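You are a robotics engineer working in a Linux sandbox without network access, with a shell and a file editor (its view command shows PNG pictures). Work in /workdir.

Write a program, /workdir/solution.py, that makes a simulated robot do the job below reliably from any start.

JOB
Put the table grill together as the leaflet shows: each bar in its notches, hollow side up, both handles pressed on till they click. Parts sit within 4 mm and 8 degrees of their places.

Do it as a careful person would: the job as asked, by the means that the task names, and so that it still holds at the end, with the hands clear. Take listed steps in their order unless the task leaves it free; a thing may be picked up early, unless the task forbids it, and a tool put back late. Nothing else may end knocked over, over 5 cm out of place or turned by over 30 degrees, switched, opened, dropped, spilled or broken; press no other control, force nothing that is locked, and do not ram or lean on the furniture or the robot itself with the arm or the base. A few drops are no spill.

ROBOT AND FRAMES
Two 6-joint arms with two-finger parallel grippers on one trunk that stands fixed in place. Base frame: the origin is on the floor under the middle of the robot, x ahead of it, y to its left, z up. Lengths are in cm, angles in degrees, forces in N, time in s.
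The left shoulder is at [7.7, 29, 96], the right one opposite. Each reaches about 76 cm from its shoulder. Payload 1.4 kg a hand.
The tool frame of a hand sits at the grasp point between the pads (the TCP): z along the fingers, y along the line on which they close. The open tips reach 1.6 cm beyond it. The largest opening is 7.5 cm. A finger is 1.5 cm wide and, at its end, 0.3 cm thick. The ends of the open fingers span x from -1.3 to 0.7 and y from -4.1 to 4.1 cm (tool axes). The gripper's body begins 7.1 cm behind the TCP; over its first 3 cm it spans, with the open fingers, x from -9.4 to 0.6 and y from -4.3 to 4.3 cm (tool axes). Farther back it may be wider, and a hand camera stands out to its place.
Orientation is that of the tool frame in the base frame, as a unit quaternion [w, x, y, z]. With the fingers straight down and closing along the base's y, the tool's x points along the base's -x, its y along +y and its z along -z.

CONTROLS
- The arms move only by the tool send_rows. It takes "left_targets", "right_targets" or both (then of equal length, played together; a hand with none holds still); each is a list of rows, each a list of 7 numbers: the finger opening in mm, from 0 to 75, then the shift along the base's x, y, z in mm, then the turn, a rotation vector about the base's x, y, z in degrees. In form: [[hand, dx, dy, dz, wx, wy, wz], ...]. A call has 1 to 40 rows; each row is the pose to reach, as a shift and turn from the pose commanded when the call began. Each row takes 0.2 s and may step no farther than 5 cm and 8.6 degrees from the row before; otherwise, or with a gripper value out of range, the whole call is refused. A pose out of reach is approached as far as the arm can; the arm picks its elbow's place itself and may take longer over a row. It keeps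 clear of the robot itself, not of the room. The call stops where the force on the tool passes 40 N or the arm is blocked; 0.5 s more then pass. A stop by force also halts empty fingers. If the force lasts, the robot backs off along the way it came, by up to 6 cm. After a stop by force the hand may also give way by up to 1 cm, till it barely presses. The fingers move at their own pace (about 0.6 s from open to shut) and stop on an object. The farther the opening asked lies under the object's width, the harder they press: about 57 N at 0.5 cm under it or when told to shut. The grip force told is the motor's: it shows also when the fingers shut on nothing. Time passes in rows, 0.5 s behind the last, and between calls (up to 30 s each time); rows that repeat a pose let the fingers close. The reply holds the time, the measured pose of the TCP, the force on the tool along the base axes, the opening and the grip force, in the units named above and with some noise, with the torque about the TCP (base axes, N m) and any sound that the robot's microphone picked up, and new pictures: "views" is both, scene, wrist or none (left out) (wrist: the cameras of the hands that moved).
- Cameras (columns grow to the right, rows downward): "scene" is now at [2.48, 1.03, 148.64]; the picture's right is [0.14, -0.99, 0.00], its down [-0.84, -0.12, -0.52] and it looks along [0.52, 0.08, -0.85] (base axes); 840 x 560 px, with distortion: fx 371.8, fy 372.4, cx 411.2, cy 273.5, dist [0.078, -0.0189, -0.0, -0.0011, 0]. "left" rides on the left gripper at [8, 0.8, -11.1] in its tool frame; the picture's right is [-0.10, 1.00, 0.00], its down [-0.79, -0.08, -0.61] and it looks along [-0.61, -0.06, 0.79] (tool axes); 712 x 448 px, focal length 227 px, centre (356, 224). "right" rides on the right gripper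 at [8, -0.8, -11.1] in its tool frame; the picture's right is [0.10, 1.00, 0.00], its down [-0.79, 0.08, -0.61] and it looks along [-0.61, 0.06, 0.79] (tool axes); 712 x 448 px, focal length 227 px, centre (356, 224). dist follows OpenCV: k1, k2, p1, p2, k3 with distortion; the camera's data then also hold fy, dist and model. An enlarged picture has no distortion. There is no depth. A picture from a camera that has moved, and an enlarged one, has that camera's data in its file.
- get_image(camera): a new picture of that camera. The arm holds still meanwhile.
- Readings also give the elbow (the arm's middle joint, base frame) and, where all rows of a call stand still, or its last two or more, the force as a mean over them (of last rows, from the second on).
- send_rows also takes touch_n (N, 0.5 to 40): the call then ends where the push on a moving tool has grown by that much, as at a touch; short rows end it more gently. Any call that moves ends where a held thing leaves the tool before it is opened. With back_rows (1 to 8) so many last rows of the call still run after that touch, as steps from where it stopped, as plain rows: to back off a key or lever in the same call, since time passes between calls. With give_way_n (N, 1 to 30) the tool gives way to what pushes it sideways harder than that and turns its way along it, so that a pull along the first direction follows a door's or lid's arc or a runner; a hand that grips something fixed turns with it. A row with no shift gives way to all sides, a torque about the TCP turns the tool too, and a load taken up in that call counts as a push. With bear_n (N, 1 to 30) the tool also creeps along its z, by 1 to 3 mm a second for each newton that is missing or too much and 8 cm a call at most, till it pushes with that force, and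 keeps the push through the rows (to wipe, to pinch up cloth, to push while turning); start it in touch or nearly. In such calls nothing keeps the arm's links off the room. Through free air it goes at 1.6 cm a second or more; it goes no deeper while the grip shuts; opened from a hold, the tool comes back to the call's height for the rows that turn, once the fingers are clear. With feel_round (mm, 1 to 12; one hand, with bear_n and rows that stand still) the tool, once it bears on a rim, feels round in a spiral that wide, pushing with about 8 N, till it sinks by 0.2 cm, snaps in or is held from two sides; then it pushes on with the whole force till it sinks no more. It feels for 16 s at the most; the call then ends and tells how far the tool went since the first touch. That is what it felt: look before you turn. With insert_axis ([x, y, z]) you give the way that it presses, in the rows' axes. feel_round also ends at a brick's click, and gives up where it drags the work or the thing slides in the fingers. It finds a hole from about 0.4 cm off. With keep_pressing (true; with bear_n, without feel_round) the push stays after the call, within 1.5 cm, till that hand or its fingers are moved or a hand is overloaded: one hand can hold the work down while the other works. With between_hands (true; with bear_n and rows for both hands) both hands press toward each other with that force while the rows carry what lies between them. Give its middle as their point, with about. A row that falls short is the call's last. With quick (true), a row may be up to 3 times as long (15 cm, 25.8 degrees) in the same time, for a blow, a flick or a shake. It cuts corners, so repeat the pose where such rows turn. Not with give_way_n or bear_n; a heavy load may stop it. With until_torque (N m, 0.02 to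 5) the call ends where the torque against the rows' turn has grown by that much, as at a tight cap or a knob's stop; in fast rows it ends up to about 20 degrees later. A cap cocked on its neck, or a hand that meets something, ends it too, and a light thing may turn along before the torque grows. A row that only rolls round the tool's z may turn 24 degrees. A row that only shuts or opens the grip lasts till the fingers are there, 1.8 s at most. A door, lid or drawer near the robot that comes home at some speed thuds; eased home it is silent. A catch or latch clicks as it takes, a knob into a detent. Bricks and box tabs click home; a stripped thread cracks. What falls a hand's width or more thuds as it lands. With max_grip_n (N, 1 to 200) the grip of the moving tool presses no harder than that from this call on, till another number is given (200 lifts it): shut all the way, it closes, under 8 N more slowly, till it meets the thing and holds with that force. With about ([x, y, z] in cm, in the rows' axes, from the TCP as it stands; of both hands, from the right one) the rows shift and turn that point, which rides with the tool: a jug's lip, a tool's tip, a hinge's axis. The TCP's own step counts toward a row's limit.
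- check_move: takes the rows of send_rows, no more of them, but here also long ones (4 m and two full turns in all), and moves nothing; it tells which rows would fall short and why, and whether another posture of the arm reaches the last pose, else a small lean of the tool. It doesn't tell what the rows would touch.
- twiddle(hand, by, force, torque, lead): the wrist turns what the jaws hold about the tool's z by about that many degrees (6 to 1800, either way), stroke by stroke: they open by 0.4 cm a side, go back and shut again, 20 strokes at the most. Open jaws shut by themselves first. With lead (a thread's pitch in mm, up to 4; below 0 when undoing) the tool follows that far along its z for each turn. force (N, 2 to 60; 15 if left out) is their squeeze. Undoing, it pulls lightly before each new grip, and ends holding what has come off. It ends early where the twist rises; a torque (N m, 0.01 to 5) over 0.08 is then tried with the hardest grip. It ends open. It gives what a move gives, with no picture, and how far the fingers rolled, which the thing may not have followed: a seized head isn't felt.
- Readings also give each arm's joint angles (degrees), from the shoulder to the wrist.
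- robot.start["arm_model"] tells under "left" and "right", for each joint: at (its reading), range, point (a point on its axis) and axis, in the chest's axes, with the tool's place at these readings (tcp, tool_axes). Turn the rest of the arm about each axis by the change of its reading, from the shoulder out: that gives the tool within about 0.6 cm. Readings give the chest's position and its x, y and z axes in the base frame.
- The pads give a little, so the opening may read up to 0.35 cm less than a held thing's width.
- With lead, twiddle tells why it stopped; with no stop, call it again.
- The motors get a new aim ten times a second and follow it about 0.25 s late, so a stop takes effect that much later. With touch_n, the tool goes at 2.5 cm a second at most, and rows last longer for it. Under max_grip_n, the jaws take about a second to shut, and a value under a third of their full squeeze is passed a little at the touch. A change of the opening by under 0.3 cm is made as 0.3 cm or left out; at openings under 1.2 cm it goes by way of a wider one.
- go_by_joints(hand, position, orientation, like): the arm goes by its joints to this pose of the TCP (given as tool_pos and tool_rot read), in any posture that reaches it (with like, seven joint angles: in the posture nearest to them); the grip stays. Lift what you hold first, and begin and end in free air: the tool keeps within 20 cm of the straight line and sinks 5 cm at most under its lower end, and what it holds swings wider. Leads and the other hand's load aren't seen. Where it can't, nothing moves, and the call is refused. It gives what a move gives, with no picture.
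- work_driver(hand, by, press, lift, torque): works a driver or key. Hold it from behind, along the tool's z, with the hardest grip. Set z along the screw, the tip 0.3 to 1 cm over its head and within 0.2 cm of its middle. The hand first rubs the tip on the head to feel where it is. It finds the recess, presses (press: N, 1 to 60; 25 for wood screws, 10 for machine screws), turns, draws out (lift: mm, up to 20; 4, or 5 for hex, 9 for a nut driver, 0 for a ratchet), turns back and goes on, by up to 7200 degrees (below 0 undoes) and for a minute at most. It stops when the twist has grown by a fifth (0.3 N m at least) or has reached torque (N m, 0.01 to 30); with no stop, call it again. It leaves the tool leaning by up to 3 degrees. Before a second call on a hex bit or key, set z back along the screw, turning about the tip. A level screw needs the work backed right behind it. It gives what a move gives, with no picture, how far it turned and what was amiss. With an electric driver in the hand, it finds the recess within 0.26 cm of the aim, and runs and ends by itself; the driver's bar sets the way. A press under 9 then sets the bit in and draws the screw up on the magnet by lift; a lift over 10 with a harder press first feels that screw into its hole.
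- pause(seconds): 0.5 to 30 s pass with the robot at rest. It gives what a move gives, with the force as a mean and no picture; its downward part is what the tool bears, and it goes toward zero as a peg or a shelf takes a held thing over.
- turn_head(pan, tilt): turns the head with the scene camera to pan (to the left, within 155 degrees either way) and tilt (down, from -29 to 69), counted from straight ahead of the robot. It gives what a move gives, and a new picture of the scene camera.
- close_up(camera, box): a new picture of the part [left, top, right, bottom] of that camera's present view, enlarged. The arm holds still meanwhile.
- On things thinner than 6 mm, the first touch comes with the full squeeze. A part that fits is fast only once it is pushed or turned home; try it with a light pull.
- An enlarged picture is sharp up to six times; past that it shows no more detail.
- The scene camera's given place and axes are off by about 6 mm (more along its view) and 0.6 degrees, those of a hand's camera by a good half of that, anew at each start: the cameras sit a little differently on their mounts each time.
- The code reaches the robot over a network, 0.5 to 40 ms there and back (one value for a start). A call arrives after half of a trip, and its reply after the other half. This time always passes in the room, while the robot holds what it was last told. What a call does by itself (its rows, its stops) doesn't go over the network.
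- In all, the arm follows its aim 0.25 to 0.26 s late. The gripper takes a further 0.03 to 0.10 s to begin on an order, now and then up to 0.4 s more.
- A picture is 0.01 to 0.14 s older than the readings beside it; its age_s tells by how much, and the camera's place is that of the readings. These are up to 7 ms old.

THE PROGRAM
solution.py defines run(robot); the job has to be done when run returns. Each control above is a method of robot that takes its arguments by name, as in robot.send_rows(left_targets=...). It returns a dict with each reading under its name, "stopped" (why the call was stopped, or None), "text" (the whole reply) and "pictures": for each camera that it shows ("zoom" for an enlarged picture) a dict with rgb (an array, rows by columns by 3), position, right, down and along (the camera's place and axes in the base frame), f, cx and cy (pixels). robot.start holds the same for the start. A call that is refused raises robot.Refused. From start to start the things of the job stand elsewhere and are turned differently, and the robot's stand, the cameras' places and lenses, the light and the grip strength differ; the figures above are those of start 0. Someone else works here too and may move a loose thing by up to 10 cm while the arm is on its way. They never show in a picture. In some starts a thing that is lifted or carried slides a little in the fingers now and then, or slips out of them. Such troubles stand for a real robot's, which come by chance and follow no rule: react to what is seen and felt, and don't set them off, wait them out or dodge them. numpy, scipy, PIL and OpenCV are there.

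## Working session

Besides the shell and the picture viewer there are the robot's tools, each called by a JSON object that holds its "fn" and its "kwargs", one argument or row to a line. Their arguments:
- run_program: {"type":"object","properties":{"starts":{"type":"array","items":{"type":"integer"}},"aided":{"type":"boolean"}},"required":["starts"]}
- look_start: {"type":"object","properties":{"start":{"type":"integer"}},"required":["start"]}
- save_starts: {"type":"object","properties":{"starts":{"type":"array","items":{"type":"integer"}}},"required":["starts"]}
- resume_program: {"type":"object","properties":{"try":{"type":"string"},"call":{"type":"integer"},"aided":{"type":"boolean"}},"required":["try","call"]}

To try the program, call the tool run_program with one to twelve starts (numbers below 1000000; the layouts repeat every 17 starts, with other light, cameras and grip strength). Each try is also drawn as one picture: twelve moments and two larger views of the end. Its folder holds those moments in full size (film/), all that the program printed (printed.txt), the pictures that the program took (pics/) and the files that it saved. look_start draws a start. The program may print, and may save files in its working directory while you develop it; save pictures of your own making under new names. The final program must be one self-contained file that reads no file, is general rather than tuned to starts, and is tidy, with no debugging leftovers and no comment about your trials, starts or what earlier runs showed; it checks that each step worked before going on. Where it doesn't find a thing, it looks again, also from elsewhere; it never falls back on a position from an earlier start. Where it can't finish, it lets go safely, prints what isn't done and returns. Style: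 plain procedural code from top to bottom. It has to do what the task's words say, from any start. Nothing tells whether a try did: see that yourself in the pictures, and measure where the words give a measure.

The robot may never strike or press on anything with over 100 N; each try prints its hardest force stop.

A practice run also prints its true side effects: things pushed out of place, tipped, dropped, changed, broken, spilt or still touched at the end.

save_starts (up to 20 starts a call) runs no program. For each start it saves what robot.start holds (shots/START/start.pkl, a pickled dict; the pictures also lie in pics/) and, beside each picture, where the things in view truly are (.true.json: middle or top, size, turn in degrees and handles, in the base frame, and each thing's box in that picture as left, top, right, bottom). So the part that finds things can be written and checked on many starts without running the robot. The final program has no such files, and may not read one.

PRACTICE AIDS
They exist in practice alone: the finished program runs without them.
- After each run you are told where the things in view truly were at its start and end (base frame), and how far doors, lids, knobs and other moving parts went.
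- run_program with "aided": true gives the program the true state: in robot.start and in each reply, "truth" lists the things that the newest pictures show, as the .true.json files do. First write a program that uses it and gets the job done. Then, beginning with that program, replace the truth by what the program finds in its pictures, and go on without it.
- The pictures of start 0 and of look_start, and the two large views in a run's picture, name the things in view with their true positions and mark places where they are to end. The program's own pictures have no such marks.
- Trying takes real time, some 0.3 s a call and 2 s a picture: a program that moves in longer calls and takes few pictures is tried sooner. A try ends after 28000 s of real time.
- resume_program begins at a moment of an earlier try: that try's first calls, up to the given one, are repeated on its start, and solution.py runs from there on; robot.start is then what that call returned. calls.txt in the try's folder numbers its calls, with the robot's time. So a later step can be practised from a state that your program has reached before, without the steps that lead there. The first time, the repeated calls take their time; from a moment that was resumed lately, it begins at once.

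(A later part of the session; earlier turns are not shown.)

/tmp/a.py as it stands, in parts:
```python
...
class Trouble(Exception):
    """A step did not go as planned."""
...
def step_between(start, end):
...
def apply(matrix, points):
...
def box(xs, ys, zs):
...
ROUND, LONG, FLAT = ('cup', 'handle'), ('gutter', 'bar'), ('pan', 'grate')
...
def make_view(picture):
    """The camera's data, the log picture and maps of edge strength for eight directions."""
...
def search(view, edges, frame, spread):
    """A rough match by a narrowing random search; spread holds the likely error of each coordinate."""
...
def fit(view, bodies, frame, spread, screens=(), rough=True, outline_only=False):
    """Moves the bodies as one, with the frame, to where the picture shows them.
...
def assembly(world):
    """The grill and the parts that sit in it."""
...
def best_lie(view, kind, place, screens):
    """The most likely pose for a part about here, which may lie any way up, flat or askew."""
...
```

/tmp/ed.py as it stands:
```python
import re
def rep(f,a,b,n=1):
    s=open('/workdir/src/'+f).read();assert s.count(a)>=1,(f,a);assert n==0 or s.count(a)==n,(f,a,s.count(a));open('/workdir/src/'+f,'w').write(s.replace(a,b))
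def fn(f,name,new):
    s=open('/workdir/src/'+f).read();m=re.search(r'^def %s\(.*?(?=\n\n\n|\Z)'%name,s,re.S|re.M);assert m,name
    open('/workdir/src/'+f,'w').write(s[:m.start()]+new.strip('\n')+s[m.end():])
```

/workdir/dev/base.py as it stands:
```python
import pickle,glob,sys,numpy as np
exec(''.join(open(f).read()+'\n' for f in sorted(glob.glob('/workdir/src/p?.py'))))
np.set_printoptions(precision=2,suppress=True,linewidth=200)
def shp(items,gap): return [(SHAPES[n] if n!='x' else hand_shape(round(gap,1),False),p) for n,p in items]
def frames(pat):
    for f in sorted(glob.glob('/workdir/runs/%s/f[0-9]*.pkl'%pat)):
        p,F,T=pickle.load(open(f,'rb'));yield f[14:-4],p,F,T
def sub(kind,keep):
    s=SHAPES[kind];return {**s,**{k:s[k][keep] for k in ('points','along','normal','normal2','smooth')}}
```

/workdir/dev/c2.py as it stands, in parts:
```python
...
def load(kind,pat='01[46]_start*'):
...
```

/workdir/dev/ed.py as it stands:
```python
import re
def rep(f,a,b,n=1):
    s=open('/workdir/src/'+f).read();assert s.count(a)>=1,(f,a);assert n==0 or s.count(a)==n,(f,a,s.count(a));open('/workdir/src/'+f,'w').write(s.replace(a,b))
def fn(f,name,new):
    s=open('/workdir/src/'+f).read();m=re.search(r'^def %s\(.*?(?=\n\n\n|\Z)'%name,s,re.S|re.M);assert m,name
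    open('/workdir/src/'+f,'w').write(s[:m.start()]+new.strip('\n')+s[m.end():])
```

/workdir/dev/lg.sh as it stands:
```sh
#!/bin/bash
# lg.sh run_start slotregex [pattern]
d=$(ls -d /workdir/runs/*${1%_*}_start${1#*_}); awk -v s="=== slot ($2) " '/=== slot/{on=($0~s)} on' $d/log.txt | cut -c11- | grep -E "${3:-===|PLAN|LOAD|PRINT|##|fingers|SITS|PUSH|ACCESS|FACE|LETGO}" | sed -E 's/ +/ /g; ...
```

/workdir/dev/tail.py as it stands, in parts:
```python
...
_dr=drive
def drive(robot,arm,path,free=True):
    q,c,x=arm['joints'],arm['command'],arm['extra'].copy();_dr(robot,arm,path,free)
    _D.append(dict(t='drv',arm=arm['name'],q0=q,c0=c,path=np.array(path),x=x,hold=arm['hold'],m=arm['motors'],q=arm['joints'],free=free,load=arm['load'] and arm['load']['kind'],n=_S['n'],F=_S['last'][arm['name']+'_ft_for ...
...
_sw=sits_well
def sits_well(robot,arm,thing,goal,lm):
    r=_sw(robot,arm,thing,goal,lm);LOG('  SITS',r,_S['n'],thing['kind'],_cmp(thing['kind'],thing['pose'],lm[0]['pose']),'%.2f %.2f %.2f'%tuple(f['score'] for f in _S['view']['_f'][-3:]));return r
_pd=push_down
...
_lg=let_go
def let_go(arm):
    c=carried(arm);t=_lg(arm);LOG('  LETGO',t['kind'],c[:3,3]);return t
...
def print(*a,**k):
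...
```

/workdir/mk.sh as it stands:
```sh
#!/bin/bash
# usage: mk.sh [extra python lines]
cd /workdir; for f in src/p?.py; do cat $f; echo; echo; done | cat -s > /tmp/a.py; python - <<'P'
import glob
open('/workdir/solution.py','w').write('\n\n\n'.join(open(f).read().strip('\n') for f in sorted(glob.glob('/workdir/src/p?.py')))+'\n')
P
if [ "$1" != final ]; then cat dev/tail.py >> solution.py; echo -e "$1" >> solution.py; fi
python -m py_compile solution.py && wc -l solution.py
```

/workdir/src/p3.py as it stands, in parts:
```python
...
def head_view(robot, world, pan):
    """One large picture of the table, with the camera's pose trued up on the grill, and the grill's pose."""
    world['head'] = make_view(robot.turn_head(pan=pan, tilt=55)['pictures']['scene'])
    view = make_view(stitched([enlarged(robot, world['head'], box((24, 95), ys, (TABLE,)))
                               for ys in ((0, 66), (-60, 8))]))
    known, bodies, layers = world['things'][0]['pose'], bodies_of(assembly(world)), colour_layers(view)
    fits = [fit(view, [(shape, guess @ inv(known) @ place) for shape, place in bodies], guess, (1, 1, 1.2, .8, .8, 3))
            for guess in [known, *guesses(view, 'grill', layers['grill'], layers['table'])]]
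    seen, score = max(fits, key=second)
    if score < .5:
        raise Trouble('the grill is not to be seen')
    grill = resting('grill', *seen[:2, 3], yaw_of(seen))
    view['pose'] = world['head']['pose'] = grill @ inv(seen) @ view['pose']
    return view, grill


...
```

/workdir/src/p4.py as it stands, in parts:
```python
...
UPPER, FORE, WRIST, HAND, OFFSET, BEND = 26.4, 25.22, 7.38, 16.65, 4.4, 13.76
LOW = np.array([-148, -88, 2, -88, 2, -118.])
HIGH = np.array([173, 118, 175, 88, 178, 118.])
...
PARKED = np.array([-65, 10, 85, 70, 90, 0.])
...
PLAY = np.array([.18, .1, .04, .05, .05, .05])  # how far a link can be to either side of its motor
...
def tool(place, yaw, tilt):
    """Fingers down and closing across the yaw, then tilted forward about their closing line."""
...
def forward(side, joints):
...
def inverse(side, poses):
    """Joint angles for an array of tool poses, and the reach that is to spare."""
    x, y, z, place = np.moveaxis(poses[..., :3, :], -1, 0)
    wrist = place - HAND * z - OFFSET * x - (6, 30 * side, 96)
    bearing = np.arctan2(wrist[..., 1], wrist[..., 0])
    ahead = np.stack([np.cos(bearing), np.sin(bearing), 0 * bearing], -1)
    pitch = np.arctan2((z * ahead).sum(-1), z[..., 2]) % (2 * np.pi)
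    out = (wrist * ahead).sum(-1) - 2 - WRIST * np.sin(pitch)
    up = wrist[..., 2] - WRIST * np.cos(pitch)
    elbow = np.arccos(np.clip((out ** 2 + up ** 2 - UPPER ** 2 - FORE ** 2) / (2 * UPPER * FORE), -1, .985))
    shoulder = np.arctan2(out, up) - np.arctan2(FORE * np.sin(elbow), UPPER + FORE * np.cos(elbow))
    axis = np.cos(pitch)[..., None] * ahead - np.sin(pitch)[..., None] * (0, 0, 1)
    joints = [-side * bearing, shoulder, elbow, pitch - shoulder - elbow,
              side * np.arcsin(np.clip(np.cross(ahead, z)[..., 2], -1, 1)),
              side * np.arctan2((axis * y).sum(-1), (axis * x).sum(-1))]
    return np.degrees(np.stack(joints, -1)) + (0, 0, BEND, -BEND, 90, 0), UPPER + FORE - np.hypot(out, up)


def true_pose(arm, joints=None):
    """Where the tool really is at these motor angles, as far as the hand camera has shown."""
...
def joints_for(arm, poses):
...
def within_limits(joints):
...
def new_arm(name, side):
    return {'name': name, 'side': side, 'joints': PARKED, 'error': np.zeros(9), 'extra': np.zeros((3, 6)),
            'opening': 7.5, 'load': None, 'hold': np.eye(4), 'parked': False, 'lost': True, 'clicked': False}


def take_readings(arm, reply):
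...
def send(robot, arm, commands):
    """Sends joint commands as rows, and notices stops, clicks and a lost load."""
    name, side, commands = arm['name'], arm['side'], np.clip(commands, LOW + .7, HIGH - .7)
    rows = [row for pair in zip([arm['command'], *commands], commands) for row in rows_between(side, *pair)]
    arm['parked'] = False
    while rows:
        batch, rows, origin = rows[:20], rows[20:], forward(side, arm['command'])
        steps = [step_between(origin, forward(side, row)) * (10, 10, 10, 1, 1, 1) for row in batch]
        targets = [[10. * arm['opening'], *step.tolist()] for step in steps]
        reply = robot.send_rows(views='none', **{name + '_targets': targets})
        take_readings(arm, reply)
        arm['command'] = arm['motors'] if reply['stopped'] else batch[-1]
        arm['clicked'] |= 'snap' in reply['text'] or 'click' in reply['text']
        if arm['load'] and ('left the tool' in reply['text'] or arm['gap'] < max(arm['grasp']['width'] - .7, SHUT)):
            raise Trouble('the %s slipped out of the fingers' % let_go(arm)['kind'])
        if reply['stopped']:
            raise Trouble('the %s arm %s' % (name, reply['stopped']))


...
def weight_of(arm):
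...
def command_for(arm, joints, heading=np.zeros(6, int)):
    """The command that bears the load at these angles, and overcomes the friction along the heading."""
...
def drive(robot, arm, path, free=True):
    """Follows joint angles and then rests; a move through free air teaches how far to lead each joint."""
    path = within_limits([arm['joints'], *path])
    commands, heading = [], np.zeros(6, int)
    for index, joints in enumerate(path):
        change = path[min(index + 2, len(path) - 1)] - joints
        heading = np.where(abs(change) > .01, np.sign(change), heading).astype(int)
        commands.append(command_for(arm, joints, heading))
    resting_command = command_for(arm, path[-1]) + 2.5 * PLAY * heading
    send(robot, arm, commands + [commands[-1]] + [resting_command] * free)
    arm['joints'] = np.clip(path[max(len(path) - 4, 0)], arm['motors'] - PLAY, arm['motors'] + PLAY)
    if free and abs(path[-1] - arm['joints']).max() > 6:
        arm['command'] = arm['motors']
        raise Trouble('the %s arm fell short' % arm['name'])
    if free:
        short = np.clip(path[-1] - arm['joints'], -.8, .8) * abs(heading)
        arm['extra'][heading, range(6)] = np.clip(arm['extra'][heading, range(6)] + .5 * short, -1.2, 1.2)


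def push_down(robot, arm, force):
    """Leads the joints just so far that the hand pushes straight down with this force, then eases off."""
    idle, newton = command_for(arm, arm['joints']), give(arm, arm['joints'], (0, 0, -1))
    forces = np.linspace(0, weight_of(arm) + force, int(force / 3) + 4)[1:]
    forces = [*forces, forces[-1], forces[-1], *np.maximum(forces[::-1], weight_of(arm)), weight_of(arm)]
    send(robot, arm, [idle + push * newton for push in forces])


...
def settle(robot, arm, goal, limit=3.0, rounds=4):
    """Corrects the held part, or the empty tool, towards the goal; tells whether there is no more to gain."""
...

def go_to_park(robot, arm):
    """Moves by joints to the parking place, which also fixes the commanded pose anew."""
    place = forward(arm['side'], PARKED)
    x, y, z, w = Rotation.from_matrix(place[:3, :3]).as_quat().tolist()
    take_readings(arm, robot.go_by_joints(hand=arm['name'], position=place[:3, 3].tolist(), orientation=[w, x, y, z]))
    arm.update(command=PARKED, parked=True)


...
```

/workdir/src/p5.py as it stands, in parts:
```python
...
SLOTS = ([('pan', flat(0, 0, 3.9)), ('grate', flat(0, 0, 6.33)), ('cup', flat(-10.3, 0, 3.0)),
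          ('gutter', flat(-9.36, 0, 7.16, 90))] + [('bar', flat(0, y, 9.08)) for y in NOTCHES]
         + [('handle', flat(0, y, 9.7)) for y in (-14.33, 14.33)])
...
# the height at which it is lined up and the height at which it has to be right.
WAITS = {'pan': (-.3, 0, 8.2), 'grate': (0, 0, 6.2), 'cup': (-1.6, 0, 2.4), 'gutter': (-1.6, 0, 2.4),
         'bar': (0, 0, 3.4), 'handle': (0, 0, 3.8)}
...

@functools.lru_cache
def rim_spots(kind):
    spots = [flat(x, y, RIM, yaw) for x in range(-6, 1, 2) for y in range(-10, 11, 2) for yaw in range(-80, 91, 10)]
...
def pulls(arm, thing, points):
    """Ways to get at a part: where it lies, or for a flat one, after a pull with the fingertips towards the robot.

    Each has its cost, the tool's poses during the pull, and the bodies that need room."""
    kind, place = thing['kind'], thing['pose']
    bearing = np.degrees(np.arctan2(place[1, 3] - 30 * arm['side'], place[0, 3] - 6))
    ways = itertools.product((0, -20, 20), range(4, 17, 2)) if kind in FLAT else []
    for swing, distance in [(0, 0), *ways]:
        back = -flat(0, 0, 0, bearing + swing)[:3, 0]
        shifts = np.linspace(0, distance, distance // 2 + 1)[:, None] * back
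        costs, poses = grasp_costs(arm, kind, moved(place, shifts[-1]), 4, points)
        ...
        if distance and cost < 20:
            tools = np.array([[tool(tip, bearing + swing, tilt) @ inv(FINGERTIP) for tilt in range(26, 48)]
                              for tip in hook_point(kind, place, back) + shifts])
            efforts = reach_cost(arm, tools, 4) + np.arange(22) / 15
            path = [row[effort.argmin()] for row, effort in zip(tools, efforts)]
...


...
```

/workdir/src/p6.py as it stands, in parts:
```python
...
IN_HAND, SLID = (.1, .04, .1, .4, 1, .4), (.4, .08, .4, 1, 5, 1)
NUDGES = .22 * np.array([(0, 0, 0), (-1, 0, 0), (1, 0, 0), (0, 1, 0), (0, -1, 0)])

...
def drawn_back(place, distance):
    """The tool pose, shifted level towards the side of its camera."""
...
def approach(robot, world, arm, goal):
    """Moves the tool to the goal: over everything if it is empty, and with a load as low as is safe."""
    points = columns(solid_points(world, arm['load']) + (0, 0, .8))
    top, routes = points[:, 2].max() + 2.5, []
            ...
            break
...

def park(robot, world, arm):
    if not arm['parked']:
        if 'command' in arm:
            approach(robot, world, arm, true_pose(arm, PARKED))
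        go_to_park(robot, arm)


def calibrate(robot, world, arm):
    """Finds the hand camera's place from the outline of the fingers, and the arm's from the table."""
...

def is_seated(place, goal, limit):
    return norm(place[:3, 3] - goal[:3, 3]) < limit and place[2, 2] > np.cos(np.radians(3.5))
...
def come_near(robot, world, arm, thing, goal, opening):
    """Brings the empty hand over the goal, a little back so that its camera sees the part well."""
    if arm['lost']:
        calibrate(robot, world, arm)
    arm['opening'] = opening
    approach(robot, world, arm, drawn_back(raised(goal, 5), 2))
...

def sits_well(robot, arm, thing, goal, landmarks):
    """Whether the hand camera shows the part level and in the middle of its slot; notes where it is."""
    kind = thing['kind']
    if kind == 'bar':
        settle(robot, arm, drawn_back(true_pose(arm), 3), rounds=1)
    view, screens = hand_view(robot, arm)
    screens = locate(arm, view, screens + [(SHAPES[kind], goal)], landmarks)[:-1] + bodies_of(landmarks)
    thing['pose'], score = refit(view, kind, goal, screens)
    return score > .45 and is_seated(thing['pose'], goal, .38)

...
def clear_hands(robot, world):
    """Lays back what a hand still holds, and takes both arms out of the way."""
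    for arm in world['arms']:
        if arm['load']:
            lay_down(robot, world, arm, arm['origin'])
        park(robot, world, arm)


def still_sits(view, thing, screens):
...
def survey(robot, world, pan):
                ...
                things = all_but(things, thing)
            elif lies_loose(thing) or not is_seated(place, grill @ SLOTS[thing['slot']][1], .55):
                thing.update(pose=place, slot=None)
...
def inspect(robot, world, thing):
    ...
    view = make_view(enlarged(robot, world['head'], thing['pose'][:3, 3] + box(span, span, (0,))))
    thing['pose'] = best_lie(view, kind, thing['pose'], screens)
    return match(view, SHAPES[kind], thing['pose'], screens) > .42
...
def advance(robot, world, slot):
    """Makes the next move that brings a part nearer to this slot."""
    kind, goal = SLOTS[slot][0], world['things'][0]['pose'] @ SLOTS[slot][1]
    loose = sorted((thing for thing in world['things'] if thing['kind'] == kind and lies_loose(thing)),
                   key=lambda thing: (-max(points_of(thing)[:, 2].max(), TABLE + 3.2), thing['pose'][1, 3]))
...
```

```bash
cd /workdir && python - <<'E'
exec(open('/workdir/dev/ed.py').read())
rep('p4.py',"LOW = np.array([-148, -88, 2, -88, 2, -118.])","LOW = np.array([-148, -88, 24, -88, 2, -118.])  # the elbow stays bent, as a straight arm can get stuck")
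rep('p4.py',"-1, .985))","-1, .975))")
rep('p4.py',"'parked': False, 'lost': True","'parked': True, 'lost': True")
rep('p4.py','''    resting_command = command_for(arm, path[-1]) + 2.5 * PLAY * heading
    send(robot, arm, commands + [commands[-1]] + [resting_command] * free)
''','''    send(robot, arm, commands + [commands[-1]] + [resting_command(arm, path[-1], heading)] * free)
''')
rep('p4.py','''        arm['command'] = arm['motors']
        raise Trouble('the %s arm fell short' % arm['name'])''','''        go_by_joints(robot, arm, command_for(arm, within_limits(joints_for(arm, true_pose(arm))[0])))
        raise Trouble('the %s arm fell short' % arm['name'])''')
rep('p4.py','''def drive(robot''','''def resting_command(arm, joints, heading):
    """The command to rest with. Friction bears part of a heavy load, as a long lead would count as a block."""
    command = command_for(arm, joints) + 2.5 * PLAY * heading
    lead = norm(true_pose(arm, command)[:3, 3] - true_pose(arm, joints)[:3, 3])
    return command + np.eye(6)[1] * max(lead - 5.3, 0)


def drive(robot''')
rep('p4.py',"np.maximum(forces[::-1], weight_of(arm))","np.maximum(forces[::-2], weight_of(arm))")
s=open('/workdir/src/p4.py').read()
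a=s.index('def go_to_park');b=s.index('@functools.lru_cache\ndef hand_shape')
s=s[:a]+s[b:]
new='''def go_by_joints(robot, arm, joints):
    """Moves straight to these joint angles, which also fixes the commanded pose anew."""
    place = forward(arm['side'], joints)
    x, y, z, w = Rotation.from_matrix(place[:3, :3]).as_quat().tolist()
    take_readings(arm, robot.go_by_joints(hand=arm['name'], position=place[:3, 3].tolist(), orientation=[w, x, y, z],
                                          like=np.insert(joints, 2, 0).tolist()))
    arm['command'] = joints


'''
s=s.replace('def let_go(arm):',new+'def let_go(arm):')
open('/workdir/src/p4.py','w').write(s)
fn('p6.py','park','''def park(robot, world, arm):
    if not arm['parked']:
        approach(robot, world, arm, true_pose(arm, PARKED))
    go_by_joints(robot, arm, PARKED)
    arm['parked'] = True
''')
rep('p6.py',"""    if arm['lost']:
        calibrate(robot, world, arm)
    arm['opening'] = opening""","""    arm['opening'] = opening""")
rep('p6.py',"""    kind, goal = SLOTS[slot][0], world['things'][0]['pose'] @ SLOTS[slot][1]
""","""    for arm in world['arms']:
        if arm['lost']:
            calibrate(robot, world, arm)
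            park(robot, world, arm)
    kind, goal = SLOTS[slot][0], world['things'][0]['pose'] @ SLOTS[slot][1]
""")
rep('p6.py',"""    thing['pose'] = best_lie(view""","""    view['pose'] = world['head']['pose']
    thing['pose'] = best_lie(view""")
fn('p6.py','is_seated','''def is_seated(kind, place, goal, limit):
    """Whether a part is level and this near to the goal, with a little more leeway for the ends of a long one."""
    ends = box((-10, 10), (0,), (0,)) * (kind in LONG)
    return (norm(place[:3, 3] - goal[:3, 3]) < limit and place[2, 2] > np.cos(np.radians(3.5))
            and norm(apply(place, ends) - apply(goal, ends), axis=1).max() < limit + .2)
''')
rep('p6.py',"is_seated(thing['pose'], goal, .38)","is_seated(kind, thing['pose'], goal, .38)")
rep('p6.py',"not is_seated(place, grill @","not is_seated(thing['kind'], place, grill @")
rep('p6.py','''def sits_well(robot, arm, thing, goal, landmarks):''','''def sits_well(robot, world, arm, thing, goal):''')
rep('p6.py','''    kind = thing['kind']
    if kind == 'bar':
        settle(robot, arm, drawn_back(true_pose(arm), 3), rounds=1)
''','''    kind, landmarks = thing['kind'], assembly(world)
    if kind == 'bar':
        settle(robot, arm, drawn_back(true_pose(arm), 3), rounds=1)
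    if kind == 'gutter':
        approach(robot, world, arm, landmarks[0]['pose'] @ FRONT_VIEW)
''')
rep('p6.py',"sits_well(robot, arm, thing, goal, landmarks)","sits_well(robot, world, arm, thing, goal)")
rep('p6.py',"NUDGES = .22","FRONT_VIEW = tool((-12, 0, 14), 0, 30)  # the tool's pose in the grill's frame that shows both ends of the gutter\nNUDGES = .22")
rep('p5.py',"for tilt in range(26, 48)]","for tilt in range(26, 50)]")
rep('p5.py',"np.arange(22) / 15","np.arange(24) / 15")
s=open('/workdir/dev/tail.py').read()
s=s.replace("def sits_well(robot,arm,thing,goal,lm):\n    r=_sw(robot,arm,thing,goal,lm);","def sits_well(robot,world,arm,thing,goal):\n    lm=assembly(world);r=_sw(robot,world,arm,thing,goal);")
open('/workdir/dev/tail.py','w').write(s)
E
grep -n "go_to_park" src/*.py dev/tail.py; ./mk.sh; dev/lg.sh 024_31 '1' 'PLAN|LOAD|PRINT|##|fingers|SITS|PUSH|ACCESS|LOWER|fit grate' | tail -32
```

```text
1634 solution.py
 LOWER True grate [0. 0.] [-0.34 0.13 0.16 -0.08 0.93 -0.2 ]
 fingers 7 6.96 0.1
 v177 fit grate 1 0.71 1629 [-0.48 0.13 0.2 0.03 -0.69 -0.11]
 v177 fit grate 1 0.71 1628 [-0.49 0.13 0.2 0.06 -0.7 -0.13]
 v177 fit grate 1 0.71 1623 [-0.52 0.13 0.21 0.06 -0.88 -0.13]
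 SITS False 177 grate est [-0.48 0.13 6.53] tilt 1 0.71 0.71 0.71
PRINT the grate does not sit as it should
 v183 fit grate 1 0.77 1007 [-0.01 -0.02 0.03 -0.07 0.09 -0.29]
 v183 fit grate 1 0.77 1002 [-0.02 -0.02 0.04 -0.07 0.07 -0.3 ]
 v183 fit grate 1 0.77 999 [-0.09 -0.03 0.12 -0.18 0.28 -0.31]
PLAN grate 0.5 left (62.8 14.1 82.8 y0 t40 l0) (63.3 14.0 82.5 y0 t39 l0) 
 v186 fit grate 1 0.72 825 [0.11 0.01 -0.03 -0.02 0.11 0.13]
 v186 fit grate 1 0.72 829 [0.12 0.02 -0.04 -0.02 0.13 0.2 ]
 v186 fit grate 1 0.72 824 [0.13 0.02 -0.04 -0.02 0.15 0.14]
 v188 fit grate 1 0.73 832 [-0.03 0. -0.02 0.07 -0.06 0.05]
 v188 fit grate 1 0.73 823 [-0.04 0. -0.02 0.07 -0.05 0.05]
 v188 fit grate 1 0.73 839 [-0.03 0. -0.02 0.08 -0.02 0.02]
 fingers 0 4.77 60.1
 LOAD 193 est [-0.36 0.17 9. ] tilt 2 slid 0.0 0
 v195 fit grate 1 0.46 1857 [0.19 -0.01 0.3 0.33 2.46 -0.16]
 v195 fit grate 1 0.78 1921 [0.29 -0. 0.47 0.03 0.63 -0.21]
 LOAD 195 est [0.12 -0. 11.92] tilt 1 slid 0.6 1
 v197 fit grate 1 0.78 1917 [-0. -0. 0. -0. -0.02 -0. ]
 v197 fit grate 1 0.78 1916 [-0. -0. 0. -0. -0.02 -0. ]
 LOAD 197 est [0.27 -0.04 11.86] tilt 1 slid 0.0 0
 PUSH 1.5 [63.62 13.97 80.6 ] [-0.16 0.05 -0.19] 
 LOWER True grate [0. 0.] [-0.25 0.01 0.08 -0.19 1.27 -0.59]
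 fingers 7 6.96 0.0
 v205 fit grate 1 0.71 1640 [-0.15 0.01 0.2 0.06 -0.2 -0.56]
 v205 fit grate 1 0.71 1641 [-0.16 0.01 0.2 0.06 -0.22 -0.59]
 v205 fit grate 1 0.71 1629 [-0.23 0.01 0.21 0.05 -0.49 -0.59]
 SITS True 205 grate est [-0.15 0.01 6.53] tilt 0 0.71 0.71 0.71
```

```bash
cd /workdir && for k in 0 1; do for s in 0 1 2 3 4 5 6 7 9 15 16; do dev/lg.sh 023_$s $k 'LOAD|LOWER|SITS' | tail -3 | tr '\n' ' ' | sed -E 's/LOAD [0-9]+ est \[[^]]*\]//; s/yaw[^L]*LOWER/LOWER/; s/SITS ([A-Za-z]+) [0-9]+ [a-z]+/\1/; s/yaw.*//; s/\[0. 0.\]//' | cut -c1-170; done; done | grep .
```

```text
  est-true [0.12 0.01 0.14] LOWER True pan  [-0. 0.04 0.08 -0.02 0.82 0.04]  True est [-0.08 0.02 5.14] est-true [-0.13 -0.04 0.14] 
  est-true [0.05 -0.04 0.14] LOWER True pan  [0.05 -0.05 0.11 0.3 0.12 -0.19]  True est [-0.16 -0.07 5.14] est-true [-0.11 -0.09 0.14] 
  est-true [0.11 -0.04 0.14] LOWER True pan  [0.02 -0.01 -0.03 0.11 0.6 -0.07]  True est [-0.11 -0.01 5.12] est-true [-0.16 -0.06 0.12] 
  est-true [0.01 0.04 0.17] LOWER True pan  [0.09 0.05 0.06 0.27 0. 0.14]  True est [-0.07 0.01 5.15] est-true [-0.22 0.01 0.15] 
  est-true [0.01 -0.03 0.15] LOWER True pan  [0.02 -0. 0.09 0.03 -0.4 0.13]  True est [-0.14 -0. 5.19] est-true [-0.19 -0.07 0.19] 
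  est-true [0.17 -0.01 0.09] LOWER True pan  [0.02 -0.01 0.07 0.07 0.53 -0.16]  True est [-0.12 -0.01 5.12] est-true [-0.07 0.03 0.12] 
  est-true [-0.04 -0. 0.11] LOWER True pan  [-0.03 0.01 0.07 0.37 0.14 0.34]  True est [-0.17 -0.01 5.14] est-true [-0.13 0.06 0.14] 
  est-true [0.05 -0.02 0.17] LOWER True pan  [0.11 -0.05 0.14 -0.12 0.17 0.12]  True est [-0.07 -0.04 5.13] est-true [-0.22 0.06 0.13] 
  est-true [0.07 0.05 0.12] LOWER True pan  [0.05 -0.04 0.09 -0.06 0.95 -0.16]  True est [-0.03 -0.04 5.12] est-true [-0.08 0.06 0.12] 
  est-true [0.04 -0.07 0.16] LOWER True pan  [0.07 -0.05 0.08 0.66 0.29 -0.01]  True est [-0.07 -0.1 5.15] est-true [-0.12 -0. 0.15] 
  est-true [0.1 0.01 0.13] LOWER True pan  [0.05 -0.01 0.15 -0.09 0.33 0.15]  True est [-0.14 0. 5.16] est-true [-0.09 -0.06 0.16] 
  est-true [0.02 0.01 0.02] LOWER True grate  [-0.11 -0.11 -0.01 0.13 0.64 -0.02]  True est [0.03 -0.16 7.64] est-true [-0.02 -0.02 0.14] 
  est-true [0.03 -0.08 0.03] LOWER True grate  [-0.11 0.04 0.03 -0.18 0.72 0.04]  True est [-0.08 0.03 7.64] est-true [-0.04 -0.09 0.14] 
  est-true [0. -0.06 0.11] LOWER True grate  [-0.07 -0.03 0.08 0.08 1.22 -0.05]  True est [-0.1 -0. 7.66] est-true [-0.15 -0.05 0.16] 
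  est-true [-0.03 0.03 0.11] LOWER True grate  [-0.25 -0.02 0.14 -0.11 1.32 -0.13]  True est [-0.22 0.02 7.66] est-true [-0.07 0.02 0.16] 
  est-true [-0.02 -0.05 0.09] LOWER True grate  [-0.15 0. 0.08 0.18 0.58 0.52]  True est [-0.17 -0.05 7.69] est-true [-0.12 -0.02 0.19] 
  est-true [0.09 -0.03 0.05] LOWER True grate  [-0.47 -0.1 -0.07 -0.59 2.14 -0.3 ]  True est [-0.16 0.12 7.62] est-true [-0.01 -0.04 0.12] 
  est-true [-0.1 0.01 0.1 ] LOWER True grate  [-0.03 0.01 0. -0.16 0.85 -0.2 ]  True est [0.11 0.07 7.65] est-true [-0.04 0.03 0.15] 
  est-true [-0.05 -0.02 0.09] LOWER True grate  [-0.24 -0.15 0.08 -0.25 1.73 0.17]  True est [-0.07 -0.04 7.67] est-true [-0.12 0.06 0.17] 
  est-true [-0. 0.03 0.01] LOWER True grate  [-0.12 0.06 0.02 0.23 1.11 0.07]  True est [-0.06 -0.01 7.64] est-true [-0.01 -0.01 0.14] 
  est-true [-0.02 -0.03 0.04] LOWER True grate  [0. -0.01 0.05 0.11 0.33 0.01]  True est [-0.02 -0.02 7.65] est-true [-0.07 -0.02 0.15] 
  est-true [-0.05 -0.01 0.06] LOWER True grate  [-0.09 0.09 0.05 -0.04 0.61 -0.11]  True est [-0.06 0.09 7.66] est-true [-0.01 0.03 0.16] 
```

```bash
cd /workdir && dev/lg.sh 024_31 '10|11' 'PLAN|LOAD|PRINT|fingers|SITS|PUSH|ACCESS|LOWER|LETGO|===' | cut -c1-130 | head -50; for s in 28 29; do grep -B9 -A3 "does not show" runs/024_start$s/log.txt | cut -c11-150 | sed -E 's/ +/ /g'; done
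```

```text
=== slot 10 handle call 492
PLAN handle 2.5 right (40.4 -0.2 75.9 y-7 t14 l0) (40.0 -21.3 76.0 y90 t15 l0) stopover
 fingers 0 2.82 60.7
 LOAD 505 est [-22.35 -13.65 3.78] tilt 87 slid 0.1 1
 PUSH 1 [39.38 -21.22 75.14] [-0.01 -0.01 -0. ] 
 LETGO handle [39.36 -21.23 75.14]
 fingers 4.4 4.41 0.0
=== slot 10 handle call 519
PLAN handle 0.3 right (39.2 -21.2 75.8 y96 t-14 l0) (63.4 -1.1 83.4 y60 t74 l0) 
 fingers 0 2.79 60.1
 LOAD 532 est [-24.23 -35.23 3.96] tilt 78 slid 0.6 9
 LOAD 535 est [-0.1 -14.75 13.15] tilt 1 slid 0.0 0
 LOAD 537 est [0.16 -14.32 12.27] tilt 1 slid 0.0 0
 PUSH 1.5 [63.75 -0.64 84.5 ] [0. 0. 0.] 
 LOWER True handle [0. 0.] [0.04 -0.02 0.81 -0.36 0.37 1.78]
 PUSH 23 [63.75 -0.64 84.51] [-0.01 -0. -0.08] 
PRINT the right arm stopped in row 14 (right hand): the arm was blocked; the commanded pose is now the measured one
PRINT the right arm stopped in row 11 (right hand): the arm was blocked; the commanded pose is now the measured one
 LETGO handle [63.48 -0.47 84.05]
 fingers 4.4 4.38 0.1
PRINT the handle does not sit as it should
=== slot 10 handle call 552
PLAN handle 0.5 right (63.3 -0.8 83.4 y50 t74 l0) (63.3 -0.9 83.4 y60 t74 l0) 
 fingers 0 2.76 59.6
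 LOAD 564 est [0.13 -14.42 12.51] tilt 1 slid 0.1 1
 LOAD 566 est [-0.14 -14.24 13.36] tilt 0 slid 0.0 0
 LOAD 568 est [0.18 -14.31 12.56] tilt 1 slid 0.0 0
 PUSH 1.5 [63.66 -0.37 84.36] [-0.01 0.01 0. ] 
 LOWER True handle [0. 0.] [0.04 -0.02 0.66 -0.15 0.3 -0.08]
 PUSH 23 [63.65 -0.36 84.36] [0.04 -0.27 -0.68] 
PRINT the right arm stopped in row 20 (right hand): the arm was blocked; the commanded pose is now the measured one
 LETGO handle [63.68 -0.6 83.58]
 fingers 4.4 4.35 0.1
=== slot 11 handle call 582
PLAN handle 0.9 left (45.9 32.9 75.9 y-6 t-16 l0) (63.4 28.5 83.4 y-50 t74 l0) 
 fingers 0 2.82 59.6
 LOAD 593 est [-17.44 19.7 4.05] tilt 88 slid 0.1 1
 LETGO handle [54.3 33.17 88.09]
PRINT the handle slipped out of the fingers
=== slot 11 handle call 600
PLAN handle 2.1 left (50.2 35.0 75.9 y-34 t24 l0) (63.5 28.9 83.4 y110 t-64 l0) 
 fingers 0 2.67 59.9
 LOAD 613 est [-13.52 21.47 4. ] tilt 88 slid 0.2 0
 LOAD 617 est [-0.15 14.22 13.31] tilt 2 slid 0.2 0
 LOAD 620 est [0.26 14.51 12.5 ] tilt 1 slid 0.1 0
 PUSH 1.5 [63.63 28.37 84.09] [-0. -0. 0.01] 
 LOWER True handle [0. 0.] [-0.04 0.04 0.4 -1.1 -0.25 -0.66]
 PUSH 23 [63.63 28.37 84.1 ] [0.08 0.04 -0.09] clicked
 LETGO handle [63.71 28.41 84.01]
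 fingers 4.4 4.38 0.0
=== slot 1 grate call 44
 INSPECT 45 grate [ 69.34 -24.55 75.38] roll 0 -> 1 None 0:991 1:706
PLAN grate 3.9 right (69.0 -24.5 77.6 y-5 t43 l-1) (57.4 1.7 86.7 y0 t45 l0) stopover
 travel (44.0 -9.1 96.0 y10 t15 l0) [-0.08 -0.15 -0.01 -0.13 0.36 0.23] q [29. 33. 66. 67. 95. 19.] L13.8:2.0
 v048 fit x 1 0.71 144 [-0.47 -0.3 -0.28 -0.68 0.02 0.18]
 v048 fit grill 13 0.70 4390 [-1.59 -0.64 0.01 2.95 -1.38 0.03]
 locate [ 1.38 0.17 -0.42 -2.95 1.38 -0.03] err [-0.02 1.18 -0.06 1.47 1.87 -0.43 1.64 0.99 0.43]
 travel (67.0 -24.4 82.6 y-5 t43 l-1) [ 0.17 0.1 0.31 0.09 -0.46 0.03] q [ 6. 52. 73. 11. 96. 8.] L13.8:2.0
 v051 fit grill 13 0.41 2383 [-0.45 -0.34 -0.87 1.28 -0.98 -0.41]
PRINT the right hand camera does not show what it should
 travel (21.0 -59.1 101.3 y-65 t12 l-2) [-0.16 0.03 0.06 0.06 -0.03 -0.2 ] q [-65. 10. 85. 70. 90. 0.] L13.8:2.0
 v057 fit grill 2 0.75 1644 [-0.04 0.17 1.76 0.16 -0.94 0.01]
 v057 fit grill 2 0.75 1661 [-2.24 -0.33 1.74 0.19 -0.93 0.47]
 glide [-0.6 0.02 -1.93] left [-0.08 0. -0.18] want [0. 1.88 0. 0. 0. 0. ] short [ 0. 0.17 -0.02 0.11 0. 0. ]
 fingers 0 4.75 59.0
 glide [-0. 0. 2.5] left [-0.15 -0.03 0.18] want [ 0. -3.11 0. 2.8 0. 0. ] short [ 0. -0.38 0.09 0.57 0.1 0. ]
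 locate [0. 0. 0. 0. 0. 0.] err [ 0.11 -0.24 0.51 4.5 0.98 -4.09 1.54 -1.5 -0.17]
 v056 fit grate 1 0.81 2172 [ 0.04 -0.01 0.04 0.07 -0.01 -0.2 ]
 v056 fit grate 1 0.81 2190 [ 0.04 -0.01 0.05 0.09 -0. -0.19]
 LOAD 56 est [ 12.27 -34.11 2.5 ] tilt 1 slid 0.1 0
 travel (58.3 2.9 89.1 y-4 t45 l0) [ 0.38 -0.05 1.3 0.92 -1.27 -0.32] q [ 40. 63. 38. 40. 118. 38.] L13.5:1.7 L15.0:2.0
 v059 fit grill 2 0.35 1230 [-0.17 -0.31 -0.04 -0.26 -0.25 0.6 ]
PRINT the right hand camera does not show what it should
 travel (68.0 -32.0 79.3 y9 t45 l0) [ 0.04 0.06 -0.15 0.2 0.19 0.07] q [-2. 56. 73. 1. 81. -4.] L13.5:1.8 L15.0:2.0
 glide [ 0.03 0.07 -1.95] left [0.07 0.05 0.09] want [ 0. 2.44 0. -2.22 -0.19 0.09] short [ 0. -0.02 -0.09 -0.02 -0.19 -0.12]
 glide [-0.33 0.01 -0.91] left [-0.21 0.01 -0.47] want [0. 0.89 0. 0. 0. 0. ] short [ 0. 0.43 0. 0.13 -0. 0.01]
```

```bash
cd /workdir && for d in runs/02[34]_*; do echo -n "${d#runs/} "; awk '/=== slot/{on=($0~/handle/)} on' $d/log.txt | grep -E "LOWER True|PUSH (23|28|33)|stopped in|PLAN handle" | grep -v '##' | grep -v stopover | cut -c11- | sed -E 's/.*PLAN handle.*\((.*) y(-?[0-9]+) t(-?[0-9]+) l.*/| t\3/; s/.*LOWER True handle \[[^]]*\] \[ *([^ ]+) +([^ ]+) +([^ ]+) .*/z\3/; s/.*PUSH ([0-9]+) \[[^]]*\] \[ *([^ ]+) +([^ ]+) +([^] ]+) *\] *(c?).*/P\1:\4\5/; s/.*row ([0-9]+).*/B\1/' | tr '\n' ' '; echo; done; cd dev; python v.py 024_29 1 0.7 59
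```

```text
023_start0 | t-64 z0.27 P23:-0.17c | t74 z0.45 P23:-0.64c 
023_start1 | t73 | t74 z0.34 P23:-0.54c | t74 z0.64 P23:-0.71c 
023_start13 
023_start15 | t74 | t-84 z0.42 P23:-0.09 B15 B15 | t74 z0.33 P23:-0.4c | t-58 z0.34 P23:-0.17c 
023_start16 | t-59 z0.34 P23:-0.35c | t74 z0.46 P23:-0.51c 
023_start2 | t74 z0.67 P23:-0.77c | t73 z0.44 P23:-0.64c 
023_start3 | t73 z0.87 P23:-1.c | t74 z0.47 P23:-0.65c 
023_start4 | t78 z0.38 P23:-0.48c | t74 z0.44 P23:-0.55c 
023_start5 | t74 z0.44 P23:-0.55 B20 | t-58 z0.11 P23:-0.3c 
023_start6 | t-64 z0.52 P23:-0.39c | t74 z0.84 P23:-0.92c 
023_start7 | t74 z0.38 P23:-0.49c | t-64 z0.31 P23:-0.44c 
023_start9 | t73 z0.55 P23:-0.65c | t74 z0.44 P23:-0.64c 
024_start19 | t74 z0.87 P23:-0.82 B15 | t74 z0.66 P23:-0.83c 
024_start21 
024_start22 | t73 z0.55 P23:-0.57 B20 | t-58 z0.19 P23:-0.23c 
024_start23 
024_start25 | t74 | t-64 z0.15 P23:-0.16c | t74 z0.64 P23:-0.69c 
024_start27 
024_start28 | t74 z0.64 P23:-0.63c | t-59 z0.51 P23:-0.49c 
024_start29 | t73 z0.43 P23:-0.54c | t-58 z0.72 P23:-0.62c 
024_start30 
024_start31 | t74 z0.81 P23:-0.08 B14 B11 | t74 z0.66 P23:-0.68 B20 | t74 | t-64 z0.4 P23:-0.09c 
```

View /workdir/pics/o1.png

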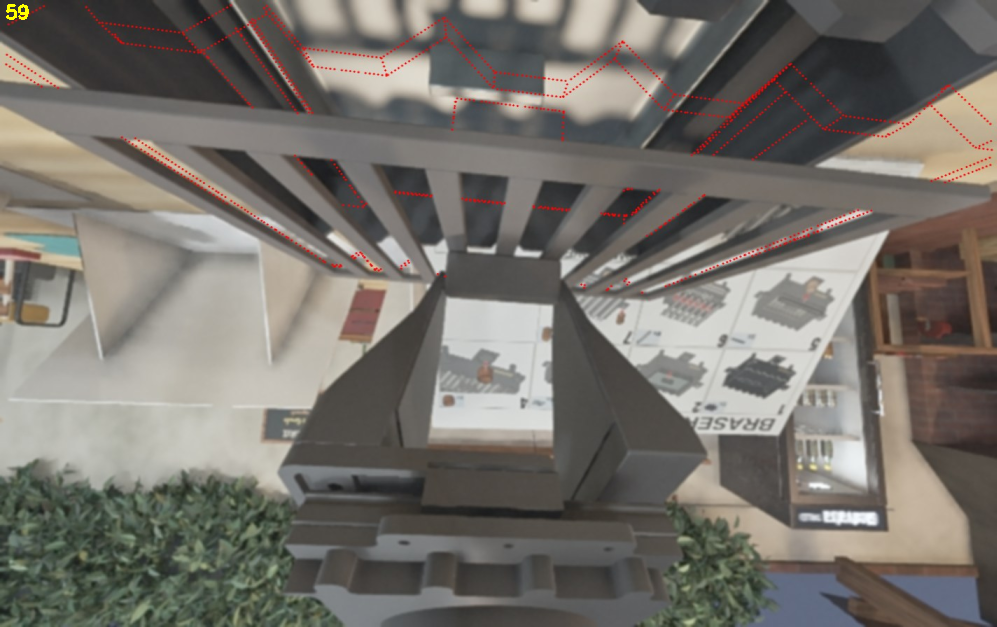

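```bash
cd /workdir && dev/lg.sh 024_29 '1' 'PLAN|LOAD|PRINT|##|travel|locate|fit grill|fit x|INSPECT|table' | head -32
```

```text
 INSPECT 42 grate [68.37 -31.97 74.24] roll -0 -> -1 None -1:1058 -1:1057
PLAN grate 2.6 right (68.0 -32.0 76.4 y9 t45 l-1) (58.3 2.9 82.5 y-4 t45 l0) 
 travel (44.0 -10.5 96.0 y10 t15 l0) [-0.25 -0.12 0.01 -0.17 0.39 0.18] q [27. 31. 68. 66. 94. 17.] L13.8:2.0
 v045 fit x 1 0.78 143 [-0.64 0.1 0.52 -0.24 -0.01 0.09]
 v045 fit grill 13 0.77 4591 [-0.26 2.66 0.14 3.49 -3.4 -3.31]
 locate [-0.23 -2.6 -0.73 -3.49 3.4 3.31] err [-0.5 0.73 0.73 2.81 0.7 -4.08 0.78 -1.1 0.17]
 travel (66.0 -32.4 81.4 y9 t45 l-1) [0.05 0.14 -0.27 0.12 0.12 -0.12] q [-2. 51. 77. 4. 81. -5.] L13.8:2.0
 v048 fit grill 13 0.82 2207 [-0.57 -0.1 -0.47 0.2 -0.44 -0.61]
 locate [0.53 0.23 0.36 -0.2 0.44 0.61] err [0.15 -0.21 0.51 4.43 0.9 -4.21 1.51 -1.49 -0.17]
 v050 fit grill 13 0.83 2421 [-0. 0.03 -0.02 -0.02 -0.06 0.18]
 locate [0.01 -0.07 0. 0.02 0.06 -0.18] err [0.11 -0.24 0.51 4.5 0.98 -4.09 1.54 -1.5 -0.17]
 locate [0. 0. 0. 0. 0. 0.] err [0.11 -0.24 0.51 4.5 0.98 -4.09 1.54 -1.5 -0.17]
 LOAD 56 est [12.27 -34.11 2.5 ] tilt 1 slid 0.1 0
 travel (58.3 2.9 89.1 y-4 t45 l0) [0.38 -0.05 1.3 0.92 -1.27 -0.32] q [40. 63. 38. 40. 118. 38.] L13.5:1.7 L15.0:2.0
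 v059 fit grill 2 0.35 1230 [-0.17 -0.31 -0.04 -0.26 -0.25 0.6 ]
PRINT the right hand camera does not show what it should
 travel (68.0 -32.0 79.3 y9 t45 l0) [0.04 0.06 -0.15 0.2 0.19 0.07] q [-2. 56. 73. 1. 81. -4.] L13.5:1.8 L15.0:2.0
 travel (20.3 -60.2 101.1 y-61 t10 l-2) [-0.14 -0.16 -0.14 0.22 0.2 -0.06] q [-65. 10. 85. 70. 90. 0.] L13.8:2.0
 v072 fit grill 2 0.77 1654 [0.27 -0. -0.08 -0.53 -0.34 0.04]
 v072 fit grill 2 0.76 1682 [0.19 -0.1 -0.07 -0.52 -0.29 1. ]
 v072 fit grill 2 0.30 1552 [0.84 -0.21 -1.11 0.01 -1.49 -0.2 ]
table gri(59,3,-4) bar(43,-18,172) han(46,44,-38 r89) cup(41,-12,1) bar(43,28,174) gut(32,9,79) bar(42,23,-0) gra(68,-32,9) bar(48,-37,1) bar(41,34,17
 INSPECT 73 grate [68.36 -31.99 74.29] roll -0 -> -1 None -1:933 -1:931
PLAN grate 2.8 right (68.0 -32.0 76.5 y9 t45 l-1) (58.6 2.9 82.5 y-4 t45 l0) 
 travel (44.0 -10.6 96.0 y10 t15 l0) [-0.14 -0.01 0. -0.18 0.29 0.05] q [27. 31. 69. 66. 94. 17.] L13.8:2.0
 v076 fit x 1 0.81 143 [-0.63 0.1 0.52 -0.12 0.03 0.05]
 v076 fit grill 13 0.77 4579 [-0.46 2.7 0.12 3.39 -3.46 -3.3 ]
 locate [-0.05 -2.62 -0.72 -3.39 3.46 3.3 ] err [-0.55 0.8 0.69 2.8 0.6 -4.09 0.95 -1.13 0.19]
 travel (66.0 -32.4 81.5 y9 t45 l-1) [-0.32 0.01 -0.19 -0.06 0.23 -0.05] q [-2. 51. 77. 3. 81. -5.] L13.8:2.0
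 v079 fit grill 13 0.82 2231 [-0.63 -0.2 -0.46 0.27 -0.31 -0.28]
 locate [0.6 0.25 0.37 -0.27 0.31 0.28] err [0.06 -0.28 0.51 4.36 1.04 -4.06 1.72 -1.4 -0.25]
 v081 fit grill 13 0.83 2454 [-0.06 0.08 -0.04 0.15 0.05 0.02]
```

```bash
cd /workdir && dev/lg.sh 024_29 '1' 'PLAN|LOAD|PRINT|##|travel|locate|fit grill' | sed -n 32,42p; cat > dev/t1.py <<'E'
exec(open('/workdir/dev/base.py').read())
p,F,T=pickle.load(open('/workdir/runs/024_start29/f059.pkl','rb'));f=F[0];view=make_view(p);view['pose']=f['cam'];print(f['spread'])
for k in (1,1,2,2,3,3):
    o,s=fit(view,shp(f['bodies'],f['gap']),f['frame'],f['spread']*k,shp(f['screens'],f['gap']));print(k,round(s,2),step_between(f['frame'],o))
E
python dev/t1.py; grep -h "fit grill" runs/02[34]*/log.txt | python -c "
import sys,re,numpy as np
" ; python - <<'E'
exec(open('/workdir/dev/base.py').read())
import re
R=[]
for d in sorted(glob.glob('/workdir/runs/02[34]_*')):
    L=open(d+'/log.txt').read().split('\n')
    for i,l in enumerate(L[:-1]):
        m=re.search(r'v(\d+) fit grill \d+ ([\d.]+) (\d+) \[([^]]*)\]',l)
        if m and 'locate' in L[i+1] and 'fit x' not in L[i-1]:
            v=np.array(m[4].split(),float);R.append((norm(v[:3]),norm(v[3:]),float(m[2]),d[14:],m[1]))
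print(len(R));a=np.array([r[:3] for r in R]);print(np.percentile(a,[50,90,99,100],axis=0),np.percentile(a[:,2],[0,.2,1,5]))
print(sorted(R,key=lambda r:r[2])[:6])
E
```

```text
 travel (58.3 2.9 89.0 y-4 t44 l1) [0.05 -0.13 -0.38 0. 0.4 -0.16] q [40. 62. 38. 40. 117. 39.] L13.5:1.7 L15.0:2.0
 v089 fit grill 2 0.66 1339 [0.09 -0.21 0.87 -0.45 0.02 -0.29]
 locate [-0.09 0.3 -0.86 0.45 -0.02 0.29] err [0.48 0.65 1. 3.52 0.81 -3.77 1.91 -1.97 -0.08]
 LOAD 89 est [-0.17 0.44 12.05] tilt 1 slid 0.0 0
 v092 fit grill 2 0.68 1274 [-0.02 -0.02 0.1 0.07 -0.07 -0.03]
 locate [0.02 0.03 -0.11 -0.07 0.07 0.03] err [0.48 0.72 1.02 3.52 0.79 -3.8 1.94 -1.93 -0.1 ]
 LOAD 92 est [0.16 0.15 11.59] tilt 1 slid 0.0 0
 v101 fit grill 2 0.74 1011 [0.04 0.12 -0.37 -0.23 0.28 0.13]
 locate [-0.03 -0.14 0.43 0.23 -0.28 -0.13] err [0.43 0.42 0.86 3.66 0.85 -3.73 1.85 -2.04 -0.07]
 travel (21.0 -60.9 100.8 y-61 t10 l-1) [0.07 -0.09 -0.17 0.25 0.28 0.04] q [-65. 9. 85. 70. 90. -0.] L13.8:2.0
 v108 fit grill 3 0.78 2969 [-0.25 0.01 -0.18 -0.55 -0.1 -0.03]
[0.38 0.33 0.4  0.68 0.61 0.56]
1 0.38 [-0.37 -0.12 -0.37  0.1  -1.11  0.38]
1 0.39 [-0.37  0.03 -0.45 -0.55 -1.33  0.41]
2 0.37 [-0.58  0.13 -0.33 -1.42 -1.67 -0.05]
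2 0.36 [ 0.74 -1.02  0.51  0.41  1.3   2.08]
3 0.27 [ 3.83 -0.18 -0.17  2.27 -0.22  3.13]
3 0.39 [ 1.24 -1.26  0.24  0.9   0.29  2.72]
1478
[[0.15 0.3  0.74]
 [0.44 0.84 0.78]
 [0.9  1.66 0.82]
 [1.36 2.49 0.85]] [0.47 0.53 0.59 0.63]
[(np.float64(0.4346262762420146), np.float64(1.3183702059740277), 0.47, '023_start0', '011'), (np.float64(0.16431676725154984), np.float64(0.24919871588754228), 0.48, '024_start28', '012'), (np.float64(0.2643860813280457), np.float64(0.38794329482541645), 0.51, '024_start23', '012'), (np.float64(0.09273618495495703), np.float64(0.19131126469708992), 0.53, '024_start28', '413'), (np.float64(0.29274562336608895), np.float64(1.2937542270462346), 0.55, '024_start28', '212'), (np.float64(0.13490737563232041), np.float64(0.27676705006196095), 0.55, '024_start28', '214')]
```

```bash
cd /workdir/dev && python v.py 024_29 2 0.55 59 89; sed -n 57,60p ../runs/024_start29/calls.txt; ls ../runs/024_start29/pics | head -5; python - <<'E'
import pickle
for n in (56,59,89):
    p,F,T=pickle.load(open('/workdir/runs/024_start29/f%03d.pkl'%n,'rb'));print({k:v for k,v in p.items() if k in('age_s','position')})
E
```

```text
57 105.2 s send_rows
58 107.0 s send_rows
59 107.0 s get_image
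60 112.5 s send_rows
000_left.json
000_left.png
000_right.json
000_right.png
000_scene.json
{'position': array([ 54.84, -32.76,  81.44]), 'age_s': 0.05}
{'position': array([44.04,  6.64, 90.58]), 'age_s': 0.042}
{'position': array([44.07,  6.92, 92.04]), 'age_s': 0.022}
```

View /workdir/pics/o1.png

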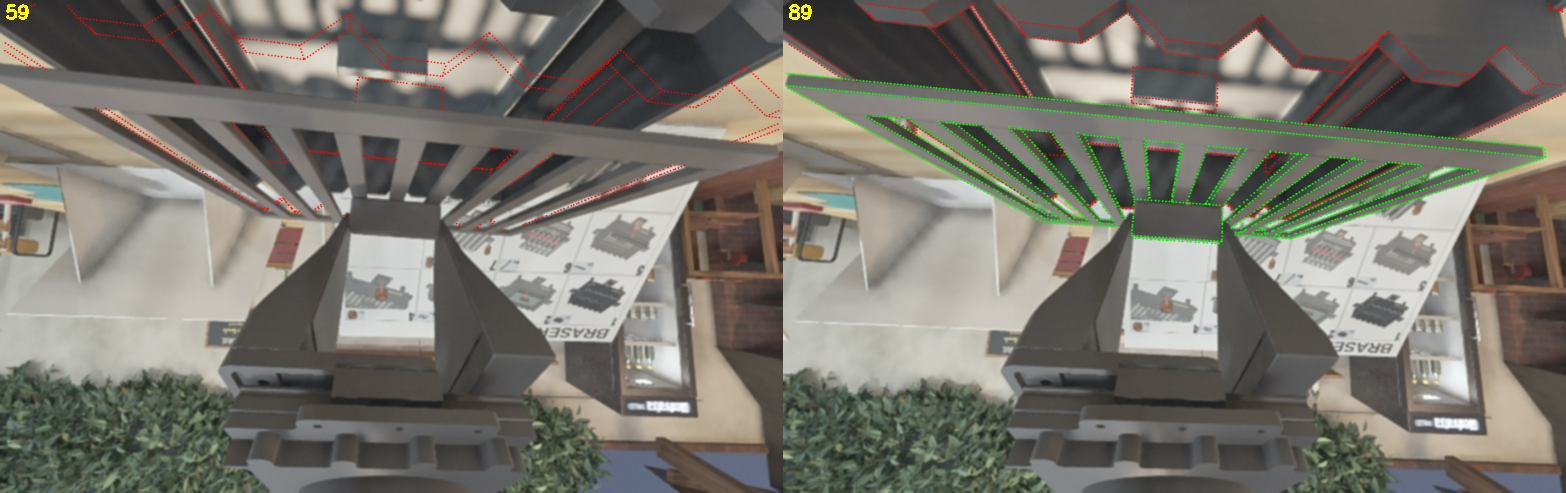

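```bash
cd /workdir && python - <<'E'
exec(open('/workdir/dev/ed.py').read())
rep('p6.py',"arm['load']) + (0, 0, .8))","arm['load']) + (0, 0, .8 + .2 * weight_of(arm)))")
rep('p5.py',"'grate': (0, 0, 6.2)","'grate': (0, 0, 7.0)")
E
./mk.sh; cd dev; timeout 570 python sim.py '024_start[23][0137]' 2>&1 | tail -12 | cut -c1-220
```

```text
1634 solution.py
AttributeError: 'NoneType' object has no attribute 'get_image'
"""

The above exception was the direct cause of the following exception:

Traceback (most recent call last):
  File "/workdir/dev/sim.py", line 40, in <module>
    for r in Pool(2).imap(one,sorted(glob.glob('/workdir/runs/%s/w005.pkl'%sys.argv[1]))): print(r,flush=True)
             ~~~~~~~~~~~~^^^^^^^^^^^^^^^^^^^^^^^^^^^^^^^^^^^^^^^^^^^^^^^^^^^^^^^^^^^^^^^^
AttributeError: 'NoneType' object has no attribute 'get_image'
```

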